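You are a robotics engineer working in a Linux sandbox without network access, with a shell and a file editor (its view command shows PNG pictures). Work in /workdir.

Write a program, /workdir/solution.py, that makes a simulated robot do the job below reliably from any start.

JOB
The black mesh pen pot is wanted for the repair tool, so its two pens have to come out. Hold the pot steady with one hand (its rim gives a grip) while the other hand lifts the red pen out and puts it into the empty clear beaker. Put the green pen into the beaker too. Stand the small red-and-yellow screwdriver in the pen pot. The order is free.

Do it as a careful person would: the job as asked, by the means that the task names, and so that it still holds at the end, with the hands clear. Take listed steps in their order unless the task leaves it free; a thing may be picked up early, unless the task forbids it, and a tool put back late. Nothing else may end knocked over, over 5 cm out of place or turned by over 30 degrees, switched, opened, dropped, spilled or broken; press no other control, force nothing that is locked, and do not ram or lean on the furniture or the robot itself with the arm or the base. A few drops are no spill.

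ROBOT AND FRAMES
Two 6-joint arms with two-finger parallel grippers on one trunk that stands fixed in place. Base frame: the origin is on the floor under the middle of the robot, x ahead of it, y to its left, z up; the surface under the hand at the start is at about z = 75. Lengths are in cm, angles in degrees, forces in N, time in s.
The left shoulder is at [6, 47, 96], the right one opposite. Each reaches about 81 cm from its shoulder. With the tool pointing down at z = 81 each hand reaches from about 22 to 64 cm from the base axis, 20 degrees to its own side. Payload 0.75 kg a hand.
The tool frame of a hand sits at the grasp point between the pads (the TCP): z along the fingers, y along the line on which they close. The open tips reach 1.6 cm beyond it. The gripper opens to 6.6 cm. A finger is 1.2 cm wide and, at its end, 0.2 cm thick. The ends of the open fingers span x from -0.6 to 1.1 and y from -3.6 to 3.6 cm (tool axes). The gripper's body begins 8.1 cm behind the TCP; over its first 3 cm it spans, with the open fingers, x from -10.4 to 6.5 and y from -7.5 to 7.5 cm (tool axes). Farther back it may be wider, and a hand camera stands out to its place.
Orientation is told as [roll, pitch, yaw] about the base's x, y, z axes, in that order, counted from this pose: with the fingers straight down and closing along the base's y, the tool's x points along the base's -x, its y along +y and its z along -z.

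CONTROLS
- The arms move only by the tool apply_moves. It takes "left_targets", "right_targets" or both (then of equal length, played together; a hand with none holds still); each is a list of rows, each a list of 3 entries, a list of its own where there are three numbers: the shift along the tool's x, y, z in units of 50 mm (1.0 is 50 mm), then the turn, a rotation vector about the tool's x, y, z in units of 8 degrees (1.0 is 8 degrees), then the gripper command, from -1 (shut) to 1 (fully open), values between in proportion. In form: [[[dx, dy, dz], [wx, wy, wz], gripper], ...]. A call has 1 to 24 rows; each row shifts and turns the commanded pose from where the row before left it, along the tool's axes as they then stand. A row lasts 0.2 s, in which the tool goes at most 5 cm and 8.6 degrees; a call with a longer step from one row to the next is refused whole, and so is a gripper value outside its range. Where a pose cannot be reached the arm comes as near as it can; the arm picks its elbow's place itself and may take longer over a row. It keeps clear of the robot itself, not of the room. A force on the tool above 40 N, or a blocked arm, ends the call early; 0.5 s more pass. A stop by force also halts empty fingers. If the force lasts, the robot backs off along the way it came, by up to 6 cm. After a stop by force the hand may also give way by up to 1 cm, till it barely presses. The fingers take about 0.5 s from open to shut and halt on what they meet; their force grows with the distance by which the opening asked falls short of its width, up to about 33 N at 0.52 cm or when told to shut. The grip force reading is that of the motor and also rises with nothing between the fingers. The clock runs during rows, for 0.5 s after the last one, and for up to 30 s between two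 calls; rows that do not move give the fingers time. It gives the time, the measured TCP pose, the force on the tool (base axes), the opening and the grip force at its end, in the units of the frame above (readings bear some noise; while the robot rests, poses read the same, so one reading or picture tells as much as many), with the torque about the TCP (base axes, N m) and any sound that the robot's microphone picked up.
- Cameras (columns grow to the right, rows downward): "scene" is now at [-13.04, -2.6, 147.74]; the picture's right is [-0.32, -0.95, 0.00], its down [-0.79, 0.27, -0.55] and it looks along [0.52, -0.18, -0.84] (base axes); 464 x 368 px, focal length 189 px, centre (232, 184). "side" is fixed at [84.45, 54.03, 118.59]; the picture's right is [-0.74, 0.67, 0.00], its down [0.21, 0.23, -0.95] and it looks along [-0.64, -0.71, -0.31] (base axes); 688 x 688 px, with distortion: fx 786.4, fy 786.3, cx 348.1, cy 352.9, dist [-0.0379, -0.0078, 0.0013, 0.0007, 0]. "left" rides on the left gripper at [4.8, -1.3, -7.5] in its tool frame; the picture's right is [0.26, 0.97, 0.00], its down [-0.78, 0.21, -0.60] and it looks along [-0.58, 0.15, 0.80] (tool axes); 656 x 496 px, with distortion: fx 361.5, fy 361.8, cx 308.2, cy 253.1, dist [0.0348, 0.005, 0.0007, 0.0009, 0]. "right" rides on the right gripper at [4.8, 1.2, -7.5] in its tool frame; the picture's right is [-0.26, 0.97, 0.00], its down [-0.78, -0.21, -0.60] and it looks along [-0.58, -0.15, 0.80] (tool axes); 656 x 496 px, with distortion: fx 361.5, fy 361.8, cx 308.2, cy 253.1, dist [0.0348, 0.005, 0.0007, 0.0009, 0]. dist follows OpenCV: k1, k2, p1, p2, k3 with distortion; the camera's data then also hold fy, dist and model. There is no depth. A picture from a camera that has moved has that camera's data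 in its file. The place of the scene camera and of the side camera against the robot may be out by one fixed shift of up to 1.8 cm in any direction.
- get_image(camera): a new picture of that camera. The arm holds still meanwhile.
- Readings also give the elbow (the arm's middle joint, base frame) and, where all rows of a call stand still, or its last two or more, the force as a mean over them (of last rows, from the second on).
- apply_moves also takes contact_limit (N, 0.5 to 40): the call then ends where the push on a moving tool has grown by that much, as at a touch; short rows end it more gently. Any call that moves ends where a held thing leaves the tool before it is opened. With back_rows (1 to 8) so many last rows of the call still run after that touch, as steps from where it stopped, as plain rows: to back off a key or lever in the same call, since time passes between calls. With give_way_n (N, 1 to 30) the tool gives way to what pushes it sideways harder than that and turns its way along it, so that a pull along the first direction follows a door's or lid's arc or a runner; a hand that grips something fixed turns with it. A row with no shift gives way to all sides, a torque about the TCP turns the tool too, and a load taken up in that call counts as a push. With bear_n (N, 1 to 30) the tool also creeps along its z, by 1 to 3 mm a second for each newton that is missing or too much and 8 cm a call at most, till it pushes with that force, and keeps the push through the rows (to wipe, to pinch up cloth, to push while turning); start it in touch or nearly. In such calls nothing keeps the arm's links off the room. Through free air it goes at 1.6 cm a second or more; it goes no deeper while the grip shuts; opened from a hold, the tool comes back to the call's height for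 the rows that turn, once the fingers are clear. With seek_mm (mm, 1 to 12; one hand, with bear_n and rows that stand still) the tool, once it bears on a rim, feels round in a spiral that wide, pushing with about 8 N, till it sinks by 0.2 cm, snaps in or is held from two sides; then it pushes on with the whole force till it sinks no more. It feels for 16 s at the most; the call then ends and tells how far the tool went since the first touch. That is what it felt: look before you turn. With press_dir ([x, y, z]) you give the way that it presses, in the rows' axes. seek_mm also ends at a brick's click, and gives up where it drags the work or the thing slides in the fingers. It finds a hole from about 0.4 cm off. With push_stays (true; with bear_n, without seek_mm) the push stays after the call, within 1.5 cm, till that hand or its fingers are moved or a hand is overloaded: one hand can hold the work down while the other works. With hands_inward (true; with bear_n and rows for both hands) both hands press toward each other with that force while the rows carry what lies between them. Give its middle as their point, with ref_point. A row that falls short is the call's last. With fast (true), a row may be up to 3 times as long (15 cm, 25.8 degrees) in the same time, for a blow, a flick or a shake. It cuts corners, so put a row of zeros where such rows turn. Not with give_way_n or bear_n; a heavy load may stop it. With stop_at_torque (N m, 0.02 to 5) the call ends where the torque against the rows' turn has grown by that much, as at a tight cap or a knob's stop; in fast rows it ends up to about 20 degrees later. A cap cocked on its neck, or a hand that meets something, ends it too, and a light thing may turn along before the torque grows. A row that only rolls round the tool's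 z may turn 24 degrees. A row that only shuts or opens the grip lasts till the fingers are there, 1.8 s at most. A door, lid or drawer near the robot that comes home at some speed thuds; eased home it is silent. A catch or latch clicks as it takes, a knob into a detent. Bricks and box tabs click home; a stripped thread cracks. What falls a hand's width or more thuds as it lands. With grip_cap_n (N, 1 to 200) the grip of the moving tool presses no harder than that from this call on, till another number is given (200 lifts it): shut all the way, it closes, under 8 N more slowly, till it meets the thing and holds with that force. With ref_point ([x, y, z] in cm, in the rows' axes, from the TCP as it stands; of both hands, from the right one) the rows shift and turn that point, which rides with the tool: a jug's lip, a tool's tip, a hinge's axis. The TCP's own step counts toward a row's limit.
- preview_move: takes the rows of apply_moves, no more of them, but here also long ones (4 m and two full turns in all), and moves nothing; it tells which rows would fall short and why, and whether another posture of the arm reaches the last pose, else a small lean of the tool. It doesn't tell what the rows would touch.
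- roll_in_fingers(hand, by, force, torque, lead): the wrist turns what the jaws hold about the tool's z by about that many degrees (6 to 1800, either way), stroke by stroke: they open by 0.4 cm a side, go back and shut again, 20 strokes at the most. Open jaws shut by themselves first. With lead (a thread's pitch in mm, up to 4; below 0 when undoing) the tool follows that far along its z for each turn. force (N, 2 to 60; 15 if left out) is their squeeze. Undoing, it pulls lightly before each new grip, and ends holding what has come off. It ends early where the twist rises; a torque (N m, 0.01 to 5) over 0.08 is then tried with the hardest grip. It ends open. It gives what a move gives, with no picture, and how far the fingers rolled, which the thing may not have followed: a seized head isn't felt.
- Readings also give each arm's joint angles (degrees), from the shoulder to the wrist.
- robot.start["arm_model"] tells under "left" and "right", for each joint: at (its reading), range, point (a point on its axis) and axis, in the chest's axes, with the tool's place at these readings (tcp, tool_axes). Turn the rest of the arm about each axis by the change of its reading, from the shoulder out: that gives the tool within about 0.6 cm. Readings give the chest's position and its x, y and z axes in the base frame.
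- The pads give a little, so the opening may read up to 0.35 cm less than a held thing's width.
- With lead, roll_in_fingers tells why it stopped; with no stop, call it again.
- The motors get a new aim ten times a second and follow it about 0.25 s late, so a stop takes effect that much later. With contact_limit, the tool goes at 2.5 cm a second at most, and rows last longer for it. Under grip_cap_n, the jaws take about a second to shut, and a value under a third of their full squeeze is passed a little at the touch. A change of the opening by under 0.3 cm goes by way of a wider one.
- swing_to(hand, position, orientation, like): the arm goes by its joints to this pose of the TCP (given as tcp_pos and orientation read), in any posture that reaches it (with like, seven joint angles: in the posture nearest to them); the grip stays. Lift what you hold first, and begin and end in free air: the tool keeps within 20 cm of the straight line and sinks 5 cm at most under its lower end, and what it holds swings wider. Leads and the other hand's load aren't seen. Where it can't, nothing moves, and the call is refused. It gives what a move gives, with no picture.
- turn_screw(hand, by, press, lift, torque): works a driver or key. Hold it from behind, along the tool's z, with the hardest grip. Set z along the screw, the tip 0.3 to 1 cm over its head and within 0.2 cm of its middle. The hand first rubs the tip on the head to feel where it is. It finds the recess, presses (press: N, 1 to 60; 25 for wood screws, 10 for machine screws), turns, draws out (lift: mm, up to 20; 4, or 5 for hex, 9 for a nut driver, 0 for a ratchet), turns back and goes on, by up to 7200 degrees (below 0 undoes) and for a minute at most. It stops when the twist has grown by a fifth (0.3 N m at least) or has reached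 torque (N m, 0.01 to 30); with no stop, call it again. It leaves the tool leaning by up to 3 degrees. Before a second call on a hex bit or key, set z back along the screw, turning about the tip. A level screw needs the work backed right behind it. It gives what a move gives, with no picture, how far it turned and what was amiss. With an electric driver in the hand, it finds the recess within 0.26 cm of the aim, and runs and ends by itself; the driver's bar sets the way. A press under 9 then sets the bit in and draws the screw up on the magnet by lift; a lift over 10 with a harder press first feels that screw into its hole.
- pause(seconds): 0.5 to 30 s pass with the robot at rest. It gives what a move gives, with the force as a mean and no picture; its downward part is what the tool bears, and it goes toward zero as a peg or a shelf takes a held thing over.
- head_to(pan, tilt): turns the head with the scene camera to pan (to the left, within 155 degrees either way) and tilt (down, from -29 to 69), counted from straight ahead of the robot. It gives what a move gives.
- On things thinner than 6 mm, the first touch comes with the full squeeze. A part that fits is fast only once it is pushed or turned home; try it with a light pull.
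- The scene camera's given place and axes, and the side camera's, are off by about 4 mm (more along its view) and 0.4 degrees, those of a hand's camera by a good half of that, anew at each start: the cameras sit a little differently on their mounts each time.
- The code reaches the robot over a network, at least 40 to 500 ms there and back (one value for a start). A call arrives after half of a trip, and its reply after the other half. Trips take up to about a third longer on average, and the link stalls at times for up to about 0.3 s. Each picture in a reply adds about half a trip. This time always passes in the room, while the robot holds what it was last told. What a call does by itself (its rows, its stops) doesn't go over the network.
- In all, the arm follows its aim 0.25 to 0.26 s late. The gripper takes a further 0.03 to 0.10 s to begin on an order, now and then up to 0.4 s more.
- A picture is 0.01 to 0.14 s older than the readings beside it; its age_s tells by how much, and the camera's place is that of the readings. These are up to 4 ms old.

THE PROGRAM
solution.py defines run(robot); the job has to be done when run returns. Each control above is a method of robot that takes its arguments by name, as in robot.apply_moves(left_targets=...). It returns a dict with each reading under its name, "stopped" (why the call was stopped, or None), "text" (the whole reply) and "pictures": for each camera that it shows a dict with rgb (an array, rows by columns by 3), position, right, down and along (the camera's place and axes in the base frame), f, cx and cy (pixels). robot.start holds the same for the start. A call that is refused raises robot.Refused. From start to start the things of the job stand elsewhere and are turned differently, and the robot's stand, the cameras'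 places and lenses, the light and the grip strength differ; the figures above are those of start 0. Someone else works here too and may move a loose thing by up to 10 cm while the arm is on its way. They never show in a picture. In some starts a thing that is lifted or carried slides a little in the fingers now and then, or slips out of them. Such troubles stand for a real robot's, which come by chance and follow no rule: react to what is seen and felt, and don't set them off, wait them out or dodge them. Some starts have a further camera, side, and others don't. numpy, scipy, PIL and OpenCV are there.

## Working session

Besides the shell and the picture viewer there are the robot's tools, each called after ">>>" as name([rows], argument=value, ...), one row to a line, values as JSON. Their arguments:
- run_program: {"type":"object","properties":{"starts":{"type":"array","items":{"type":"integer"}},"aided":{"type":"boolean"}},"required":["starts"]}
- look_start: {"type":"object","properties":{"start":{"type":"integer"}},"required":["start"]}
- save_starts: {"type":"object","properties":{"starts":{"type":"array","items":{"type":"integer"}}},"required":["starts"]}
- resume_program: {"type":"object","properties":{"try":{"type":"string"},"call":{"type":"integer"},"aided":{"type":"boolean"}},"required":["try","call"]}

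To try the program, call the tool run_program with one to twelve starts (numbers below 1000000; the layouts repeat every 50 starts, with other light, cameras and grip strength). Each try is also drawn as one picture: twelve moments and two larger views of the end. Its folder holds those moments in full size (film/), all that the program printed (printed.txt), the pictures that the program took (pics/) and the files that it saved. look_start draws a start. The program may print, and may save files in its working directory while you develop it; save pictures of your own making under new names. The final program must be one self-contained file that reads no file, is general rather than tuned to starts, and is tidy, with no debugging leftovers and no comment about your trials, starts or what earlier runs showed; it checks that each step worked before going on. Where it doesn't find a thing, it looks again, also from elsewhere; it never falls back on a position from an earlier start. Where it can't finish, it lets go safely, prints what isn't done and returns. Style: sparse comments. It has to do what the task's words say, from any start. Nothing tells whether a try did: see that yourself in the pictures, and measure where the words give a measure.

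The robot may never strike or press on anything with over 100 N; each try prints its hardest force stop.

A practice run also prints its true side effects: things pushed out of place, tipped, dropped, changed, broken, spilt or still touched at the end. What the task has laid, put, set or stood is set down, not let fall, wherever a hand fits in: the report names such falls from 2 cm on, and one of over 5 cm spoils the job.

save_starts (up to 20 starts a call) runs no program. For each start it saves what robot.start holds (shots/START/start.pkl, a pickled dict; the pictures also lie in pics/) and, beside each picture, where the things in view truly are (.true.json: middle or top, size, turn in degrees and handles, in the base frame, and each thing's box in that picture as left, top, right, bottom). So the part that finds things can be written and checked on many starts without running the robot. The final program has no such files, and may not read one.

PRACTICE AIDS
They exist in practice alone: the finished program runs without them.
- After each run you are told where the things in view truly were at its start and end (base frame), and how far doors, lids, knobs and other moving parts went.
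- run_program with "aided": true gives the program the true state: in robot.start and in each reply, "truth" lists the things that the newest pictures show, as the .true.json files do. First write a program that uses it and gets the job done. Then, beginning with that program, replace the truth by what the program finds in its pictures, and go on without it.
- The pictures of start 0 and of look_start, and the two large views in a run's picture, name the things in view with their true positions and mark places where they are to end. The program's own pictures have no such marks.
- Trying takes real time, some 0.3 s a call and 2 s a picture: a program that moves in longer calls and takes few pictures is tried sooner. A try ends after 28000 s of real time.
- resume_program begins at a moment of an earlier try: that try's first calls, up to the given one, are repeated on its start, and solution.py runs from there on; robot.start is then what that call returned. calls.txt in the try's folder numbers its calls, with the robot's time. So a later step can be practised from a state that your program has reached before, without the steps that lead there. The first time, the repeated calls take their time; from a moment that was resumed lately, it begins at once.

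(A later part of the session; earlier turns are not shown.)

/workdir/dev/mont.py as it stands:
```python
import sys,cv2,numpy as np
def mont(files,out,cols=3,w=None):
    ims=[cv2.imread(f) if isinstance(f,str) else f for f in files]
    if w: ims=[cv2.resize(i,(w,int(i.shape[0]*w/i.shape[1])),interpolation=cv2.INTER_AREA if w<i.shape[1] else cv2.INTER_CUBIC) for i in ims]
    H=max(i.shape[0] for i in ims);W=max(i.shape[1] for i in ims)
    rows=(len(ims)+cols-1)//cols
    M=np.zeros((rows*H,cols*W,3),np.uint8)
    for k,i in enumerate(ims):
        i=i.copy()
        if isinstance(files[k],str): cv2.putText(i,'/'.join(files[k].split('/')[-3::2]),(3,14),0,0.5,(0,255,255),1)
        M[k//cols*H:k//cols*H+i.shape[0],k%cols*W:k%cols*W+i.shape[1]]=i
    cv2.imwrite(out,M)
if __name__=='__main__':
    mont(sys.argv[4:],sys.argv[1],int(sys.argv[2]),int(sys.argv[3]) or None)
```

```bash
cd /workdir; cat src/f_rod.py src/g_plan.py
```

```text
class Rod:
    """A pen or screwdriver, measured from the foot on which it is to stand.

    shape: (distance, radius); bands: (from, to, map that stands out there);
    borders: (distance, side on which the map is higher, map).
    """

    def __init__(self, name, shape, bands, borders, grips):
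        self.name, self.shape, self.grips = name, np.array(shape).T, grips
        self.length, self.girth = shape[-1][0], self.shape[1].max()
        self.band, self.free_gap = bands[0], 2 * self.girth + 0.9
        marks = [(s, turn, 0, channel) for a, b, channel in bands for turn in (-90, 90)
                 for s in np.linspace(a, b, int((b - a) / 0.4) + 1)]
        marks += [(s, turn, side, channel) for s, side, channel in borders
                  for turn in (-24, -8, 8, 24)]
        self.marks = np.array(marks).T
        self.foot = self.axis = self.place = None

    def radius(self, s):
        return np.interp(s, *self.shape)

    def at(self, s):
        return self.foot + np.multiply.outer(s, self.axis)

    def spheres(self, count=12):
        s = np.linspace(0.3, self.length - 0.3, count)
        return np.c_[self.at(s), self.radius(s)]

    def outline(self, view, x, tilt):
        """Edge pixels for the foot at x[:3] and the axis through x[3:]."""
        s, turn, side, channel = self.marks[..., None]
        axis = unit(x[..., None, 3:] - x[..., None, :3])
        centre = x[..., None, :3] + s * axis
        across = unit(np.cross(axis, view.true_eye(tilt) - centre))
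        radial = np.cos(turn * DEG) * np.cross(across, axis) + np.sin(turn * DEG) * across
        inward = np.where(side, side * axis, -radial)
        uv, normal = drawn(view, centre + self.radius(s) * radial, inward, tilt)
        return uv, normal, channel[:, 0].astype(int)

    def colour(self, view, x, tilt):
        """How far the main band's colour stands out from the picture as a whole."""
        a, b, channel = self.band
        axis = unit(x[..., None, 3:] - x[..., None, :3])
        uv = view.pixels(x[..., None, :3] + np.linspace(a, b, 12)[:, None] * axis, tilt)
        free = sample(view.free, uv)
        excess = sample(view.maps[channel], uv) - np.median(view.maps[channel])
        return dot(free, np.clip(excess / TINT[channel], 0, 1)) / np.maximum(free.sum(-1), 3)

    def fit(self, view, guesses, spread, tilt):
        """The best fit among guesses, each as uncertain as spread(guess): x and its quality."""
        def outline(x):
            return self.outline(view, x, tilt)

        guesses = guesses[np.argsort(-self.colour(view, guesses, tilt))[:1500]]
        scale = view.scale(np.median(guesses[:, 3:], axis=0))
        uv, normal, channel = outline(guesses)
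        slopes = view.slopes(max(0.2 * scale, 1.5), WIRE * scale)
        score = 0
        for c in set(channel):
            pick = channel == c
            rise = dot(sample(slopes[c], uv[:, pick]), normal[:, pick])
            score = score + dot(np.tanh(rise / 0.12), sample(view.free, uv[:, pick]))
        grain, fits = np.clip(scale / 18, 0.7, 1.6), []
        slopes = view.slopes(grain, WIRE * scale)
        for guess in guesses[np.argsort(-score)[:8]]:
            cov = spread(guess)
            x, _, matched, visible = fit_outline(outline, slopes, view.free, guess, guess, cov,
                                                 grain * np.array([5, 3.5, 2.5, 2.5]), 2.0)
            matched -= 0.5 * (x - guess) @ np.linalg.solve(cov, x - guess)
            fits.append((matched, matched / max(visible, 20) * self.colour(view, x, tilt), x))
        _, quality, x = max(fits, key=lambda fit: fit[0])
        return x, quality

    def fit_standing(self, view, vessel, tilt):
        n, level = 8000, min(vessel.height, self.length - 1.2)
        foot = disc(n, vessel.bore - self.radius(0) + 0.1) + (FLOOR + 0.1) * UP
        head = heading(azimuths(n)) * (vessel.bore - 1.15 * self.girth) + level * UP
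        guesses = np.hstack([foot, head])

        def spread(guess):
            along = np.r_[0, 0, 0, unit(np.cross(UP, guess[3:] - vessel.foot))]
            give = 0.12 if self.length > vessel.height + 3 else 0.8
            return np.diag(np.array([0.6, 0.6, 0.2, give, give, 0.02]) ** 2) + np.outer(along, along)

        return self.fit(view, guesses + np.tile(vessel.foot, 2), spread, tilt)

    def fit_lying(self, view, allowed):
        """Guesses start from pixels of the rod's colour whose spots on the table are allowed."""
        a, b, channel = self.band
        tint = view.maps[channel]
        rows, columns = np.nonzero((tint - cv2.blur(tint, (61, 61)) > 0.5 * TINT[channel]) * view.free)
        spots = view.spots(np.c_[columns, rows], TABLE + self.radius(self.grips[0]))
        spots = spots[allowed(spots)]
        if not len(spots):
            return None, 0
        cells = np.unique(np.round(spots / 0.3), axis=0) * 0.3
        n = min(40 * len(cells) + 2000, 30000)
        middle = cells[RNG.integers(len(cells), size=n)] + RNG.uniform(-0.15, 0.15, (n, 3))
        middle[:, 2] = spots[0, 2]
        axis = heading(azimuths(n))
        foot = middle - (a + b) / 2 * axis
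        loose = np.kron(np.ones((2, 2)), np.diag([1, 1, 0.25])) + np.diag([0.5, 0.5, 0.1] * 2)
        return self.fit(view, np.hstack([foot, foot + self.length * axis]), lambda _: loose,
                        np.zeros(3))

    def fit_held(self, view):
        """The rod may have slid and swung between the pads; x is in the tool frame."""
        n = 5000
        size = RNG.uniform(0.1, 1, (n, 1))
        axis = rotation(RNG.normal(size=(n, 3)) * [0.06, 0.3, 0.06] * size) @ self.axis
        pinch = TIP + RNG.normal([0, 0, -0.3], [0.25, 0.04, 0.15], (n, 3))
        s = (TIP - self.foot) @ self.axis + RNG.normal(size=(n, 1)) * size

        def spread(guess):
            along = np.tile(unit(guess[3:] - guess[:3]), 2)
            both = np.kron(np.eye(2), view.R) * [1, 0.4, 1, 0.25, 0.05, 0.25]
            return both @ both.T + 0.5 * np.outer(along, along)

        guesses = view.p + np.stack([pinch - s * axis, pinch], 1) @ view.R.T
        x, quality = self.fit(view, guesses.reshape(n, 6), spread, np.zeros(3))
        return ((x.reshape(2, 3) - view.p) @ view.R).ravel(), quality

    def put(self, x, place):
        self.foot, self.axis, self.place = x[:3], unit(x[3:] - x[:3]), place


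def pen(name, channel):
    return Rod(name, [(0, 0.42), (4, 0.5), (8.7, 0.48), (12.1, 0.42), (12.2, 0.33), (14.2, 0.08)],
               [(0.5, 8.4, channel), (9, 11.9, DARK)], [(0.1, 1, channel), (8.7, -1, channel)],
               (9.2, 12.8))


def screwdriver():
    shape = [(0, 0.12), (3.75, 0.14), (3.8, 0.33), (4.5, 0.42), (4.6, 0.53), (5.8, 0.65),
             (7.6, 0.65), (8.15, 0.5), (8.8, 0.62), (9.4, 0.66), (10, 0.62), (10.65, 0.52),
             (11.05, 0.68), (11.35, 0.87), (11.65, 0.6)]
    return Rod("screwdriver", shape, [(7.2, 10.45, RED), (4.1, 6.95, WARM), (11.35, 11.35, WARM)],
               [(3.8, 1, RED), (4.55, -1, RED), (7.07, 1, RED), (10.65, -1, RED)], (9.3, 9.6))
# ---------------------------------------------------------------- planning

RIM_GAP, PEN_GAP, TABLE_GAP = 2.8, 1.6, 2.4


class Plans:
    """Candidate poses, as arrays with one entry for each; indexing selects among them."""

    def __init__(self, **fields):
        vars(self).update(fields)

    def __getitem__(self, index):
        return Plans(**{name: values[index] for name, values in vars(self).items()})

    def best(self, count):
        order = np.argsort(self.cost)[:count]
        return self[order[np.isfinite(self.cost[order])]]

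    def first(self, purpose):
        if not np.isfinite(self.cost).any():
            raise NoRoom(f"no free pose {purpose}")
        return self[np.argmin(self.cost)]


def barrier(value, least, wanted):
    """A cost that rises from 0 at the wanted value to 1 at the least one allowed."""
    return np.where(value > least, (shortfall(value, wanted) / (wanted - least)) ** 2, np.inf)


class Bench:
    """What is known of the things and the arms, and the poses that it leaves free."""

    def __init__(self, robot):
        self.robot = robot
        self.left, self.right = Arm(robot, "left"), Arm(robot, "right")
        self.vessels = self.pot, self.beaker = pen_pot(), beaker()
        self.pens, self.driver = [pen("red pen", RED), pen("green pen", GREEN)], screwdriver()
        self.rods = self.pens + [self.driver]

    def other(self, arm):
        return self.left if arm is self.right else self.right

    def contents(self, vessel):
        return [rod for rod in self.rods if rod.place is vessel]

    @staticmethod
    def padded(arm, q, gap=None):
        """The arm's spheres, grown by what its unknown tilt may add."""
        centres, radii = arm.spheres(q, gap)
        lever = norm(centres - arm.forward(q)[0][..., None, :], axis=-1)
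        return centres, radii + np.minimum(0.06 * lever, 1)

    def room(self, arm, q, gap=None, close=False, alone=False):
        """Clearance at postures; with `close` the fingers and load may come near the work."""
        centres, radii = self.padded(arm, q, gap)
        x, y, z = np.moveaxis(centres, -1, 0)
        free = np.minimum(z - TABLE, outside(CLUTTER_FRONT - x, z - CLUTTER_TOP))
        for vessel in self.vessels:
            if vessel.foot is None:
                free = np.minimum(free, outside(STAND_FRONT - x, z - TABLE - 14))
                continue
            aside = norm(centres[..., :2] - vessel.foot[:2], axis=-1) - vessel.radius
            above = z - vessel.foot[2] - vessel.height
            free = np.minimum(free, outside(aside, above) if close else outside(aside - 1, above - 2))
            for top in (rod.spheres()[-4:] for rod in self.contents(vessel)):
                free = np.minimum(free, (distances(centres, top[:, :3]) - top[:, 3]).min(-1))
        if close:
            free[..., FINGERS_AND_LOAD] = np.inf
        for limit in (outside(x - STAND_FRONT, z - STAND_TOP), outside(60 - x, 25 - y), 76 - x):
            free = np.minimum(free, limit)
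        if not alone:
            others, sizes = self.padded(self.other(arm), self.other(arm).q)
            free = np.minimum(free, (distances(centres, others) - sizes).min(-1))
        own = distances(centres[..., HOUSING, :], centres[..., FOREARM, :]).min((-1, -2)) - 5
        return np.minimum((free - radii).min(-1), own)

    def route(self, arm, goal, gap):
        """Corners of a free way in joint space to a posture."""
        t = np.linspace(0, 1, 17)[1:, None]
        ends = np.array([arm.q, goal])
        given = self.room(arm, ends, gap)
        for count, scatter in ((1, 0), (50, 0.15), (120, 0.3), (200, 0.5)):
            share = RNG.uniform(0.15, 0.85, (count, 1))
            via = arm.q + share * (goal - arm.q) + scatter * RNG.normal(size=(count, 6)) / EFFORT ** 0.5
            paths = np.concatenate([arm.q + t * (via[:, None] - arm.q),
                                    via[:, None] + t * (goal - via[:, None])], 1)
            away = distances(arm.forward(paths)[0], arm.forward(ends)[0])
            wanted = np.minimum((given - 0.3 + 0.2 * away).min(-1), 2.0)
            fine = (self.room(arm, paths, gap) > wanted).all(1) & (arm.leeway(via) > -3 * DEG)
            if fine.any():
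                length = norm((via[:, None] - ends) * EFFORT, axis=-1).sum(1)
                return [via[np.argmin(np.where(fine, length, np.inf))], goal]
        raise NoRoom(f"no free way for the {arm.name} arm")

    def rate(self, arm, plans, gap, alone=False):
        """Add the arm's share to the costs: at the entry, the pose itself and the exit."""
        stations = np.stack([plans.p + plans.entry, plans.p, plans.p + plans.exit], 1)
        plans.q = arm.solve(stations, plans.R[:, None])
        plans.cost = (plans.cost + 2 * barrier(arm.leeway(plans.q).min(1), 0, 15 * DEG)
                      + barrier(-np.ptp(plans.q, axis=1).max(1), -70 * DEG, -30 * DEG)
                      + 0.3 * norm((plans.q[:, 0] - arm.q) * EFFORT, axis=1))
        plans = plans.best(1500)
        plans.cost += 4 * barrier(self.room(arm, plans.q, gap, True, alone).min(1), 0, 2.2)
        return plans

    def eye_cost(self, arm, p, R, point):
        """A cost for the other arm's standing between a hand's camera and a point."""
        eye = (p + R @ arm.eye)[:, None]
        line = point + np.linspace(0.2, 0.9, 8)[:, None] * (eye - point)
        centres, radii = self.other(arm).spheres(self.other(arm).q)
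        return 0.5 * shortfall((distances(line, centres) - radii).min((1, 2)), 2.5)

    def view_pose(self, arm, point, distance, leans, near=None, shunned=()):
        """A posture from which the point shows above the fingers, off the shunned directions."""
        n = 3000
        back = heading(azimuths(n), RNG.uniform(*leans, n) * DEG)
        row = -0.48 if arm.load else -0.3
        sight = np.c_[RNG.uniform(-0.2, 0.2, n), np.full(n, row), np.ones(n)] @ arm.sight
        R = frame(-back, RNG.normal(size=(n, 3))) @ inverse(frame(sight, [1, 0, 0]))
        extra = RNG.exponential(0.12, n)
        p = point + back * distance * (1 + extra[:, None]) - R @ arm.eye
        q = arm.solve(p, R)
        cost = (2 * extra + barrier(arm.leeway(q), 0, 10 * DEG) + self.eye_cost(arm, p, R, point)
                + norm((q - (arm.q if near is None else near)) * EFFORT, axis=1))
        for direction in shunned:
            cost += 3 * shortfall(angle_between(back, direction), 38 * DEG)
        plans = Plans(q=q, cost=cost).best(500)
        plans.cost += barrier(self.room(arm, plans.q, None if arm.load else FULL_GAP), 0.5, 3)
        return plans.first("to look from").q

    def rim_grasps(self, arm):
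        n, pot = 700, self.pot
        radial = heading(azimuths(n))
        along = np.cross(UP, radial) * RNG.choice([-1, 1], (n, 1))
        slant = RNG.uniform(38, 60, (n, 1)) * DEG
        z = np.sin(slant) * along - np.cos(slant) * UP
        R = frame(z, np.cross(radial, z) * RNG.choice([-1, 1], (n, 1)))
        depth = 0.45 + 0.9 * np.cos(slant)
        tip = pot.foot + 3.78 * radial + (pot.height - depth) * UP + depth * np.tan(slant) * along
        p, entry = tip - R @ TIP, 4.5 * unit(UP - z)
        cost = 2 * shortfall(-slant[:, 0], -45 * DEG)
        for rod in self.contents(pot):
            clear = finger_room(p + np.array([0, 0.5, 1])[:, None, None] * entry, R, RIM_GAP,
                                rod.spheres(24)[12:]).min(0)
            cost += 2 * barrier(clear, 0.3, 1.5)
        return self.rate(arm, Plans(p=p, R=R, entry=entry, exit=entry, cost=cost), RIM_GAP, True)

    def rod_grasps(self, arm, rod, alone=False):
        """Pinches across a rod; `pivot` is the angle from the tool's z to the rod's foot."""
        n, vessel = 24000, rod.place
        z = -heading(azimuths(n), np.arccos(RNG.uniform(0.45, 1, n)))
        if vessel not in self.vessels:
            across = unit(np.cross(UP, rod.axis))
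            z = unit(z - np.outer(z @ across, across))[:1000]
        closing = np.cross(z, rod.axis) * RNG.choice([-1, 1], (len(z), 1))
        R, s = frame(z, np.cross(closing, z)), RNG.uniform(*rod.grips, len(z))
        p = rod.at(s) - R @ (TIP - [0, 0, 0.45])
        pivot = np.arctan2(-R[..., 0] @ rod.axis, -z @ rod.axis)
        cost = (barrier(-angle_between(z, -UP), -65 * DEG, -30 * DEG)
                + 3 * barrier(-abs(pivot), -105 * DEG, -45 * DEG)
                + barrier(arm.leeway(arm.solve(p, R)), 0, DEG))
        if vessel not in self.vessels:
            lowest = (p + R @ TIP)[:, 2] - 0.5 * abs(R[:, 2, 0])
            p[:, 2] += shortfall(lowest, rod.at(s)[:, 2] - rod.radius(s) + 0.03)
            plans = Plans(p=p, R=R, s=s, entry=5 * unit(UP - z), exit=7 * UP + 0 * p, cost=cost)
            return self.rate(arm, plans, TABLE_GAP, alone)
        out = vessel.foot + (vessel.height + 2.5) * UP - rod.foot
        cost += 3 * shortfall(abs(pivot + 20 * DEG), 30 * DEG) + 0.6 * abs(pivot - 12 * DEG)
        plans = Plans(p=p, R=R, s=s, entry=5 * unit(0.5 * rod.axis + 0.5 * UP - z),
                      exit=out + 0 * p, cost=cost + 0.5 * shortfall(-s, -10.5)).best(n)
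        way = plans.p + np.array([0, 0.12, 0.25, 0.45])[:, None, None] * plans.entry
        rim = vessel.spheres()
        rim = rim[norm(rim[:, :3] - rod.at(11), axis=1) < 5]
        plans.cost += 3 * barrier(finger_room(way[::2], plans.R, PEN_GAP, rim).min(0), 0, 0.45)
        for neighbour in self.contents(vessel):
            if neighbour is not rod:
                clear = finger_room(way, plans.R, PEN_GAP, neighbour.spheres(36)[20:]).min(0)
                plans.cost += 5 * barrier(clear, -0.65, 0.2)
        plans = plans.best(1500)
        plans.cost += self.eye_cost(arm, plans.p + plans.entry, plans.R, rod.at(8)) * (not alone)
        return self.rate(arm, plans, PEN_GAP, alone)

    def placings(self, arm, rod, vessel, alone=False):
        """Poses that stand the held rod on the vessel's floor, leaning toward the rim."""
        n = 10000
        foot = disc(n, vessel.bore - rod.radius(0) - 0.4)
        head = disc(n, vessel.bore - rod.girth - 0.4)
        axis = unit(head + vessel.height * UP - foot)
        R = frame(axis, RNG.normal(size=(n, 3))) @ frame(rod.axis, [0, 1, 0]).T
        margin = vessel.bore - np.maximum(norm(foot, axis=1) + rod.radius(0),
                                          norm(head, axis=1) + rod.girth)
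        cost = 2 * barrier(margin, 0.3, 1.3) + 0.25 * (vessel.bore - dot(head, unit(head - foot)))
        foot += vessel.foot + (FLOOR + 0.25) * UP
        plans = Plans(p=foot - R @ rod.foot, R=R, entry=axis * (vessel.height + 2) / axis[:, 2:],
                      exit=5 * unit(0.6 * UP - R[..., 2]), foot=foot, cost=cost)
        plans.cost += (barrier(-angle_between(R[..., 2], -UP), -80 * DEG, -35 * DEG)
                       + barrier(arm.leeway(arm.solve(plans.p, R)), 0, DEG))
        for neighbour in self.contents(vessel):
            line = foot[:, None] + np.linspace(0, 1.2, 20)[:, None] * plans.entry[:, None]
            spheres = neighbour.spheres(20)
            clear = (distances(line, spheres[:, :3]) - spheres[:, 3]).min((1, 2)) - rod.girth
            plans.cost += 5 * barrier(clear, -0.2, 1.2)
            plans.cost += 2 * barrier(finger_room(plans.p, R, rod.free_gap, spheres[12:]), 0, 1)
        plans = plans.best(2500)
        plans.cost += 2 * barrier(finger_room(plans.p, plans.R, rod.free_gap, vessel.spheres()), 0, 1)
        return self.rate(arm, plans, rod.free_gap, alone)

    def holds(self, holder):
        """Grasps of the pot's rim; `pens` is what each pen then costs the other hand."""
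        worker, plans = self.other(holder), self.rim_grasps(holder).best(150)
        centres, radii = self.padded(holder, plans.q[:, 1], 0.5)

        def beside(options):
            options = options.best(1500)
            count = len(options.cost)
            options = options[RNG.uniform(size=count) * np.sqrt(np.arange(count)) < 1.6]
            others, sizes = self.padded(worker, options.q[:, 1:], PEN_GAP)
            clear = [((distances(others, c) - r).min(-1) - sizes).min((1, 2))
                     for c, r in zip(centres, radii)]
            costs = options.cost + 4 * barrier(np.reshape(clear, (len(radii), len(sizes))), 0, 2.5)
            return costs.min(1, initial=np.inf)

        carried = pen("pen", RED)
        carried.axis = -heading(0, 25 * DEG)
        carried.foot = TIP - 12 * carried.axis
        plans.cost += beside(self.placings(worker, carried, self.beaker, alone=True))
        plans.pens = np.stack([beside(self.rod_grasps(worker, rod, alone=True))
                               for rod in self.pens if rod.place is self.pot], 1)
        plans.cost += plans.pens.min(1) + 0.7 * np.minimum(plans.pens.max(1), 7)
        return plans
```

```bash
cd /workdir; cat src/h_look.py src/i_job.py; cat dev/wrap.py
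```

```text
# ---------------------------------------------------------------- looking

ON_TABLE = "table"
TILT_COV = np.eye(3) * (2.3 * DEG) ** 2
NEAR_SPOTS = [(29, y) for y in (10, -10, 28, -28)] + [(42, y) for y in (15, -15, 35, -35)]
FAR_SPOTS = [(55, -12), (55, 12), (50, -30), (65, -10)]


class Lookout(Bench):
    """Finds the things and keeps track of them."""

    def go(self, arm, q, opening=FULL_GAP):
        opening = None if arm.load else opening
        arm.follow(self.route(arm, q, max(arm.gap, opening or 0)), opening)

    def rest(self, arm):
        waist = -20 * np.sign(arm.shoulder[1])
        q = np.array([waist, -8, 88, 0, 92, waist]) * DEG
        if norm(q - arm.q) > 5 * DEG:
            self.go(arm, q, arm.opening)

    def snap(self, arm):
        picture = self.robot.get_image(camera=arm.name)["pictures"][arm.name]
        return View(picture, arm, self.other(arm))

    def look_at(self, arm, point, distance, leans, **wishes):
        self.go(arm, self.view_pose(arm, point, distance, leans, **wishes))
        return self.snap(arm)

    def spot_vessel(self, view, arm, vessel, around=None):
        """Fit a vessel where it was seen last, or anywhere in the picture around a point."""
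        guesses = None
        if around is None:
            prior = np.r_[vessel.foot[:2], (TABLE + vessel.foot[2]) / 2, 0.7 * arm.tilt]
            cov = vessel.cov + np.diag([0.5, 0.5, 0.35]) ** 2
        else:
            prior, cov = np.r_[around[:2], TABLE, 0, 0, 0], np.diag([30, 30, 0.45]) ** 2
            grid = np.mgrid[-24:25:3.5, -24:25:3.5].reshape(2, -1).T
            guesses = prior + np.pad(grid, [(0, 0), (0, 4)])
            shown = sample(view.free, view.pixels(guesses[:, :3] + vessel.height * UP)) > 0
            for known in self.vessels:
                if known is not vessel and known.foot is not None:
                    shown &= norm(guesses[:, :3] - known.foot, axis=1) > 6
            guesses = guesses[shown & (guesses[:, 0] > STAND_FRONT)]
            if not len(guesses):
                return False
        x, cov, quality = vessel.fit(view, prior, block_diag(cov, TILT_COV), guesses)
        if quality < (0.5 if around is None else 0.6):
            return False
        for rod in self.contents(vessel):
            rod.foot = rod.foot + x[:3] - vessel.foot
        vessel.foot, vessel.cov, arm.tilt = x[:3], cov[:3, :3], x[3:]
        return True

    def spot_rod(self, view, arm, rod, place, around=None, within=25):
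        if place is arm:
            x, quality = rod.fit_held(view)
        elif place is ON_TABLE:
            x, quality = rod.fit_lying(view, lambda s: norm(s[:, :2] - around[:2], axis=1) < within)
        else:
            x, quality = rod.fit_standing(view, place, arm.tilt)
        if quality > 0.45:
            rod.put(x, place)
        return quality > 0.45

    def inspect(self, arm, vessel, **wishes):
        """A close picture of a vessel that also renews its place."""
        for _ in range(3):
            mouth = vessel.foot + (vessel.height - (0 if arm.load else 2)) * UP
            view = self.look_at(arm, mouth, 23 if arm.load else 19, (0, 60), **wishes)
            if self.spot_vessel(view, arm, vessel):
                return view
            if not self.spot_vessel(view, arm, vessel, mouth):
                wishes = {"shunned": [*wishes.get("shunned", []), view.eye - mouth]}
        for rod in self.contents(vessel):
            rod.place = None
        vessel.foot = None
        raise Trouble(f"the {vessel.name} is not where it was")

    def scan(self, arms, spots, level):
        """Yields pictures of spots on the table, each from the nearer free arm."""
        for spot in spots:
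            point = np.r_[spot[:2], level]
            arm = min(arms, key=lambda arm: norm(arm.shoulder - point))
            if len(arms) > 1:
                self.rest(self.other(arm))
            try:
                yield self.look_at(arm, point, 34, (0, 40)), arm, point
            except NoRoom:
                continue

    def find_vessel(self, arms, vessel):
        for view, arm, point in self.scan(arms, NEAR_SPOTS, TABLE + vessel.height):
            if self.spot_vessel(view, arm, vessel, point):
                view = self.look_at(arm, vessel.foot + vessel.height * UP, 22, (0, 50))
                if self.spot_vessel(view, arm, vessel):
                    return
                vessel.foot = None
        raise Trouble(f"the {vessel.name} was not found")

    def look_into(self, arm, vessel, rods, tries=3):
        """Renew the places of those rods that stand in the vessel."""
        shunned = [rod.axis for rod in self.contents(vessel)]
        for _ in range(tries):
            view = self.inspect(arm, vessel, shunned=shunned)
            rods = [rod for rod in rods if not self.spot_rod(view, arm, rod, vessel)]
            if not rods:
                return
            shunned.append(view.eye - vessel.foot - 6 * UP)
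        for rod in rods:
            rod.place = None

    def find_rod(self, arms, rod):
        lost = [other for other in self.pens if other.place is None] if rod in self.pens else [rod]
        if rod in self.pens or rod.foot is not None:
            for vessel in self.vessels:
                arm = min(arms, key=lambda arm: norm(arm.p - vessel.foot))
                self.look_into(arm, vessel, [other for other in lost if other.place is None], 2)
                if rod.place:
                    return
        spots = FAR_SPOTS + NEAR_SPOTS
        if rod.foot is not None:
            spots = [rod.foot] + sorted(spots, key=lambda spot: norm(spot - rod.foot[:2]))
        for view, arm, point in self.scan(arms, spots, TABLE):
            if self.spot_rod(view, arm, rod, ON_TABLE, point):
                view = self.look_at(arm, rod.at(7), 22, (0, 50))
                if self.spot_rod(view, arm, rod, ON_TABLE, rod.at(7), 8):
                    return
                rod.place = None
        raise Trouble(f"the {rod.name} was not found")
# ---------------------------------------------------------------- the job

class Job(Lookout):
    def __init__(self, robot):
        super().__init__(robot)
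        self.arms = [self.left, self.right]
        self.goals = dict(zip(self.rods, (self.beaker, self.beaker, self.pot)))
        self.holder = None

    def close_in(self, arm, plan, gap, anchor, look):
        """Go to a plan's entry, follow its anchor point by eye, then go in."""
        planned = anchor()
        self.go(arm, plan.q[0], gap)
        for _ in range(4):
            before = anchor()
            look(self.snap(arm))
            if norm(anchor() - planned) > 2.5:
                raise Trouble("the target has moved")
            p, R = plan.p + anchor() - planned, rotation(-arm.tilt) @ plan.R
            steady = norm(anchor() - before) < 0.3 and norm(p + plan.entry - arm.p) < 0.6
            arm.settle(p + plan.entry, R, tries=1)
            if steady:
                break
        arm.way_out = plan.entry
        arm.settle(p + 2 * unit(plan.entry), R)
        arm.settle(p, R, step=0.5, tries=2)

    def back_out(self, arm):
        way, arm.way_out = arm.way_out, None
        if way is not None:
            arm.glide(arm.p + way, arm.R)

    def hold_pot(self):
        for arm in self.arms:
            self.rest(arm)
        plans, arm = min(((self.holds(arm), arm) for arm in self.arms),
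                         key=lambda option: option[0].cost.min(initial=np.inf))
        plan, planned = plans.first("to hold the pot"), self.pot.foot
        self.inspect(arm, self.pot, near=plan.q[0])
        if norm(self.pot.foot - planned) > 2.5:
            self.look_into(arm, self.pot, self.contents(self.pot))
            raise Trouble("the pot has moved")
        plan.p = plan.p + self.pot.foot - planned

        def look(view):
            if not self.spot_vessel(view, arm, self.pot):
                raise Trouble("the pot's rim is not in sight")

        self.close_in(arm, plan, RIM_GAP, lambda: self.pot.foot, look)
        arm.grip(0, force=12)
        print("hold gap", arm.gap); self.snap(arm)
        self.holder = arm

    def release_pot(self):
        if self.holder:
            arm, self.holder = self.holder, None
            arm.grip(RIM_GAP)
            self.back_out(arm)

    def pick(self, arm, rod, plan):
        place, axis = rod.place, rod.axis

        def look(view):
            if place is not ON_TABLE:
                self.spot_vessel(view, arm, place)
            if not self.spot_rod(view, arm, rod, place, rod.at(7), 6):
                rod.place = None
            if rod.place is None or angle_between(rod.axis, axis) > 12 * DEG:
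                raise Trouble(f"the {rod.name} is not as it was")

        gap = TABLE_GAP if place is ON_TABLE else PEN_GAP
        self.close_in(arm, plan, gap, lambda: rod.at(plan.s), look)
        self.snap(arm)
        arm.grip(0)
        print("grip gap", arm.gap, "s", plan.s)
        rod.foot, rod.axis = plan.R.T @ (rod.foot - arm.p), plan.R.T @ rod.axis
        rod.place, arm.load, arm.way_out = arm, rod, plan.exit
        self.back_out(arm)
        print("held", rod.foot, rod.axis, arm.gap)
        self.spot_rod(self.snap(arm), arm, rod, arm)
        print("held", rod.foot, rod.axis)

    def stand(self, arm):
        rod, vessel = arm.load, self.goals[arm.load]
        plan = self.placings(arm, rod, vessel).first(f"over the {vessel.name}")
        view = self.inspect(arm, vessel, near=plan.q[0])
        self.spot_rod(view, arm, rod, arm)
        plan = self.placings(arm, rod, vessel).first(f"over the {vessel.name}")

        def look(view):
            self.spot_vessel(view, arm, vessel)

        self.close_in(arm, plan, None, lambda: vessel.foot - plan.R @ rod.foot, look)
        self.snap(arm)
        arm.grip(rod.free_gap)
        rod.foot, rod.axis = arm.p + plan.R @ rod.foot, plan.R @ rod.axis
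        rod.place, arm.load, arm.way_out = vessel, None, plan.exit
        self.back_out(arm)
        self.look_into(arm, vessel, self.contents(vessel))

    def step(self, todo):
        """Do the next thing that the state of the bench calls for."""
        free = [arm for arm in self.arms if arm is not self.holder]
        for vessel in self.vessels:
            if vessel.foot is None:
                return self.find_vessel(free, vessel)
        for arm in free:
            if arm.load:
                return self.stand(arm)
        rods = [rod for rod in todo if rod.place is self.pot] or todo[:1]
        if rods[0].place is not self.pot and self.holder:
            return self.release_pot()
        if rods[0].place is None:
            return self.find_rod(free, rods[0])
        if rods[0].place is self.pot and not self.holder:
            return self.hold_pot()
        options = [(self.rod_grasps(arm, rod, alone=not self.holder), arm, rod)
                   for arm in free for rod in rods]
        plans, arm, rod = min(options, key=lambda option: option[0].cost.min(initial=np.inf))
        if not self.holder:
            self.rest(self.other(arm))
        return self.pick(arm, rod, plans.first(f"to take the {rod.name}"))

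    def undone(self):
        return [rod for rod in self.rods if rod.place is not self.goals[rod]]

    def run(self):
        for arm in self.arms:
            calibrate(arm, self.robot.start["pictures"][arm.name])
        while self.undone():
            self.step(self.undone())
        for arm in self.arms:
            self.rest(arm)


def run(robot):
    Job(robot).run()
import pickle,glob,traceback,time,os
import numpy as np
class Rec:
    def __init__(s,robot):
        s._r=robot; s.start=robot.start; s.Refused=robot.Refused; s.log=[]; s.last=robot.start; s.n=0
    def note(s,**k): s.log.append(('note',k,None))
    def __getattr__(s,n):
        def f(**k):
            o=getattr(s._r,n)(**k); s.log.append((n,k,o)); s.n+=1
            if n!='get_image': s.last=o
            ex=[l for l in o['text'].split('\n') if any(w in l for w in('reach','sound','heard','slip','left the'))]
            if o['stopped'] or ex: print('  [call',s.n,n,o['stopped'],ex,']'); s.say('  [call',s.n,n,o['stopped'],ex,']')
            return o
        return f
    def say(s,*a): print(s.n,*a,file=open('trace.txt','a'))
def load(files):
    g={}
    src='\n\n'.join(open(f).read() for f in files)
    open('/tmp/built.py','w').write(src)
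    exec(compile(src,'/tmp/built.py','exec'),g); return g
def spy(g,r):
    import cv2
    np.set_printoptions(precision=2,suppress=True,linewidth=200); os.makedirs('ovl',exist_ok=True)
    def pr(*a): r.say('PRINT',*a); print(r.n,*a)
    g['print']=pr; g['say']=r.say
    def draw(view,uv,col,txt):
        if not hasattr(view,'im'): view.im=(255*(view.picture['rgb'][...,::-1]/255.)**.65).astype(np.uint8).copy(); view.k=0; view.n=r.n
        for u in uv: cv2.circle(view.im,np.round(np.clip(u,-999,999)*16).astype(int).tolist(),12,col,-1,cv2.LINE_AA,4)
        cv2.putText(view.im,f'{view.n} {txt}',(4,488-20*view.k),0,.55,col,1); view.k+=1; cv2.imwrite(f'ovl/{view.n:03d}.jpg',view.im)
    V,R=g['Vessel'],g['Rod']; vf,rf=V.fit,R.fit
    def vfit(s,view,prior,cov,guesses=None):
        o=vf(s,view,prior,cov,guesses); x=o[0]; r.say('   ',s.name,'wide' if guesses is not None else '','q',np.round(o[2:],2),x[:3],'d',x[:3]-prior[:3],'tilt',np.degrees(x[3:]).round(1))
        u,_,c=s.outline(view,x); draw(view,u[c>=0],(0,255,0) if o[2]>.5 else (0,0,255),f'{s.name} {o[2]:.2f}'); return o
    def rfit(s,view,guesses,spread,tilt):
        x,q=rf(s,view,guesses,spread,tilt); r.say('   ',s.name,'q',round(q,2),x[:3],g['unit'](x[3:]-x[:3]))
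        draw(view,s.outline(view,x,tilt)[0],(255,255,0) if q>.45 else (255,0,255),f'{s.name} {q:.2f}'); return x,q
    V.fit,R.fit=vfit,rfit
    def wrapm(C,n,after=None):
        f=getattr(C,n)
        def w(s,*a,**k):
            if not after: r.say(n,*[getattr(x,'name',None) or (hasattr(x,'cost') and 'cost %.1f'%x.cost) or '' for x in a])
            o=f(s,*a,**k)
            if after: after(s,*a,**k)
            return o
        setattr(C,n,w)
    for n in 'find_vessel find_rod look_into hold_pot release_pot pick stand close_in recover'.split():
        if hasattr(g['Job'],n): wrapm(g['Job'],n)
    wrapm(g['Arm'],'glide',lambda s,p,R,*a,**k:r.say('      glide',s.name,p,'err',s.p-p,'F',r.last[s.name+'_ft_force'],'gap',s.gap))
    wrapm(g['Arm'],'grip',lambda s,o,*a,**k:r.say('      grip',s.name,o,'gap',s.gap,r.last[s.name+'_grasp_force']))
def go(robot,files):
    g=load(files); r=Rec(robot); spy(g,r)
    try: g['run'](r)
    except Exception as e: r.say(traceback.format_exc()); raise RuntimeError(repr(e)) from None
    finally:
        for n,k,o in r.log:
            if o and n=='get_image':
                o.pop('text',None)
                for p in o['pictures'].values(): p.pop('rgb')
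        pickle.dump((robot.start,r.log),open('log.pkl','wb'))
```

```bash
cd /workdir; ls runs; ls runs/009*/ runs/009*/ovl runs/009*/pics; tail -40 runs/009*/trace.txt
```

```text
003_start1
004_start1
005_start1
006_start32
007_start0
007_start12
007_start13
007_start28
007_start3
007_start8
008_start1
009_start1
runs/009_start1/:
calls.txt
film
film.png
log.pkl
ovl
pics
printed.txt
solution.py
trace.txt

runs/009_start1/ovl:
003.jpg
005.jpg
007.jpg
009.jpg
011.jpg
014.jpg
016.jpg
018.jpg
026.jpg
028.jpg
037.jpg
039.jpg
041.jpg
052.jpg
054.jpg
056.jpg
064.jpg
067.jpg
069.jpg
071.jpg
081.jpg
086.jpg
088.jpg
090.jpg
100.jpg

runs/009_start1/pics:
000_left.json
000_left.png
000_right.json
000_right.png
000_scene.json
000_scene.png
000_side.json
000_side.png
004_left.json
004_left.png
006_left.json
006_left.png
009_left.json
009_left.png
011_left.json
011_left.png
014_left.json
014_left.png
018_right.json
018_right.png
020_right.json
020_right.png
022_right.json
022_right.png
030_right.json
030_right.png
032_left.json
032_left.png
035_left.json
035_left.png
042_left.json
042_left.png
046_left.json
046_left.png
049_left.json
049_left.png
051_left.json
051_left.png
060_left.json
060_left.png
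065_left.json
065_left.png
068_left.json
068_left.png
070_left.json
070_left.png
076_left.json
076_left.png
080_left.json
080_left.png
084_left.json
084_left.png
087_left.json
087_left.png
089_left.json
089_left.png
096_left.json
096_left.png
101_left.json
101_left.png
108_right.json
108_right.png
110_right.json
110_right.png
112_right.json
112_right.png
121_right.json
121_right.png
124_right.json
124_right.png
99 PRINT held [-8.4  -0.24  4.83] [ 0.93 -0.   -0.36] 1.1
100     screwdriver q 0.85 [ 58.39 -10.16  81.52] [-0.93 -0.37 -0.02]
100 PRINT held [-8.86 -0.69  4.65] [ 0.94  0.07 -0.32]
100 stand right
101   [call 101 apply_moves stopped in row 9 (right hand): the held thing left the tool; the commanded pose is now the measured one ['stopped in row 9 (right hand): the held thing left the tool; the commanded pose is now the measured one'] ]
101 Traceback (most recent call last):
  File "/workdir/dev/wrap.py", line 52, in go
    try: g['run'](r)
         ~~~~~~~~^^^
  File "/tmp/built.py", line 1131, in run
    Job(robot).run()
    ~~~~~~~~~~~~~~^^
  File "/tmp/built.py", line 1125, in run
    self.step(self.undone())
    ~~~~~~~~~^^^^^^^^^^^^^^^
  File "/tmp/built.py", line 1103, in step
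    return self.stand(arm)
           ~~~~~~~~~~^^^^^
  File "/workdir/dev/wrap.py", line 42, in w
    o=f(s,*a,**k)
  File "/tmp/built.py", line 1080, in stand
    view = self.inspect(arm, vessel, near=plan.q[0])
  File "/tmp/built.py", line 932, in inspect
    view = self.look_at(arm, mouth, 23 if arm.load else 19, (0, 60), **wishes)
  File "/tmp/built.py", line 889, in look_at
    self.go(arm, self.view_pose(arm, point, distance, leans, **wishes))
    ~~~~~~~^^^^^^^^^^^^^^^^^^^^^^^^^^^^^^^^^^^^^^^^^^^^^^^^^^^^^^^^^^^^
  File "/tmp/built.py", line 876, in go
    arm.follow(self.route(arm, q, max(arm.gap, opening or 0)), opening)
    ~~~~~~~~~~^^^^^^^^^^^^^^^^^^^^^^^^^^^^^^^^^^^^^^^^^^^^^^^^^^^^^^^^^
  File "/tmp/built.py", line 233, in follow
    self.lead(postures, opening)
    ~~~~~~~~~^^^^^^^^^^^^^^^^^^^
  File "/tmp/built.py", line 221, in lead
    self.send(list(zip(*self.forward(np.array(aims))[:2])), opening)
    ~~~~~~~~~^^^^^^^^^^^^^^^^^^^^^^^^^^^^^^^^^^^^^^^^^^^^^^^^^^^^^^^
  File "/tmp/built.py", line 209, in send
    raise Trouble(f"the {self.name} arm stopped: {reply['stopped'] or 'out of reach'}")
Trouble: the right arm stopped: stopped in row 9 (right hand): the held thing left the tool; the commanded pose is now the measured one
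```

```bash
cd /workdir; sed -n '/pick right screwdriver/,$p' runs/009*/trace.txt | head -24; python dev/mont.py /tmp/m.png 2 656 runs/009_start1/pics/121_right.png runs/009_start1/pics/124_right.png
```

```text
88 pick right screwdriver cost 0.7
88 close_in right cost 0.7   
90     screwdriver q 0.91 [58.15 -9.49 75.6 ] [-0.89 -0.45  0.01]
91       glide right [ 48.65 -14.22  81.83] err [-0.31  0.08 -0.69] F [15.7, 12.1, -6.0] gap 2.39
92       glide right [ 49.13 -13.98  78.88] err [0.02 0.13 0.63] F [-13.7, -9.1, 5.0] gap 2.39
93       glide right [ 49.13 -13.98  78.88] err [ 0.14 -0.12  0.09] F [-12.2, -9.8, 4.9] gap 2.39
94       glide right [ 49.13 -13.98  78.88] err [ 0.18 -0.14  0.  ] F [1.9, 0.9, 4.2] gap 2.39
95       glide right [ 49.46 -13.82  76.91] err [-0.1   0.09  0.23] F [-12.6, -11.6, 7.2] gap 2.39
96       glide right [ 49.46 -13.82  76.91] err [-0.05  0.23  0.23] F [-13.7, -9.2, 7.8] gap 2.39
98       grip right 0 gap 1.1 33.2
98 PRINT grip gap 1.1 s 9.558332990942725
99       glide right [ 49.46 -13.51  84.12] err [-0.27 -0.42 -1.33] F [-1.2, -0.4, -9.1] gap 1.1
99 PRINT held [-8.4  -0.24  4.83] [ 0.93 -0.   -0.36] 1.1
100     screwdriver q 0.85 [ 58.39 -10.16  81.52] [-0.93 -0.37 -0.02]
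100 PRINT held [-8.86 -0.69  4.65] [ 0.94  0.07 -0.32]
100 stand right
101   [call 101 apply_moves stopped in row 9 (right hand): the held thing left the tool; the commanded pose is now the measured one ['stopped in row 9 (right hand): the held thing left the tool; the commanded pose is now the measured one'] ]
101 Traceback (most recent call last):
  File "/workdir/dev/wrap.py", line 52, in go
    try: g['run'](r)
         ~~~~~~~~^^^
  File "/tmp/built.py", line 1131, in run
    Job(robot).run()
    ~~~~~~~~~~~~~~^^
```

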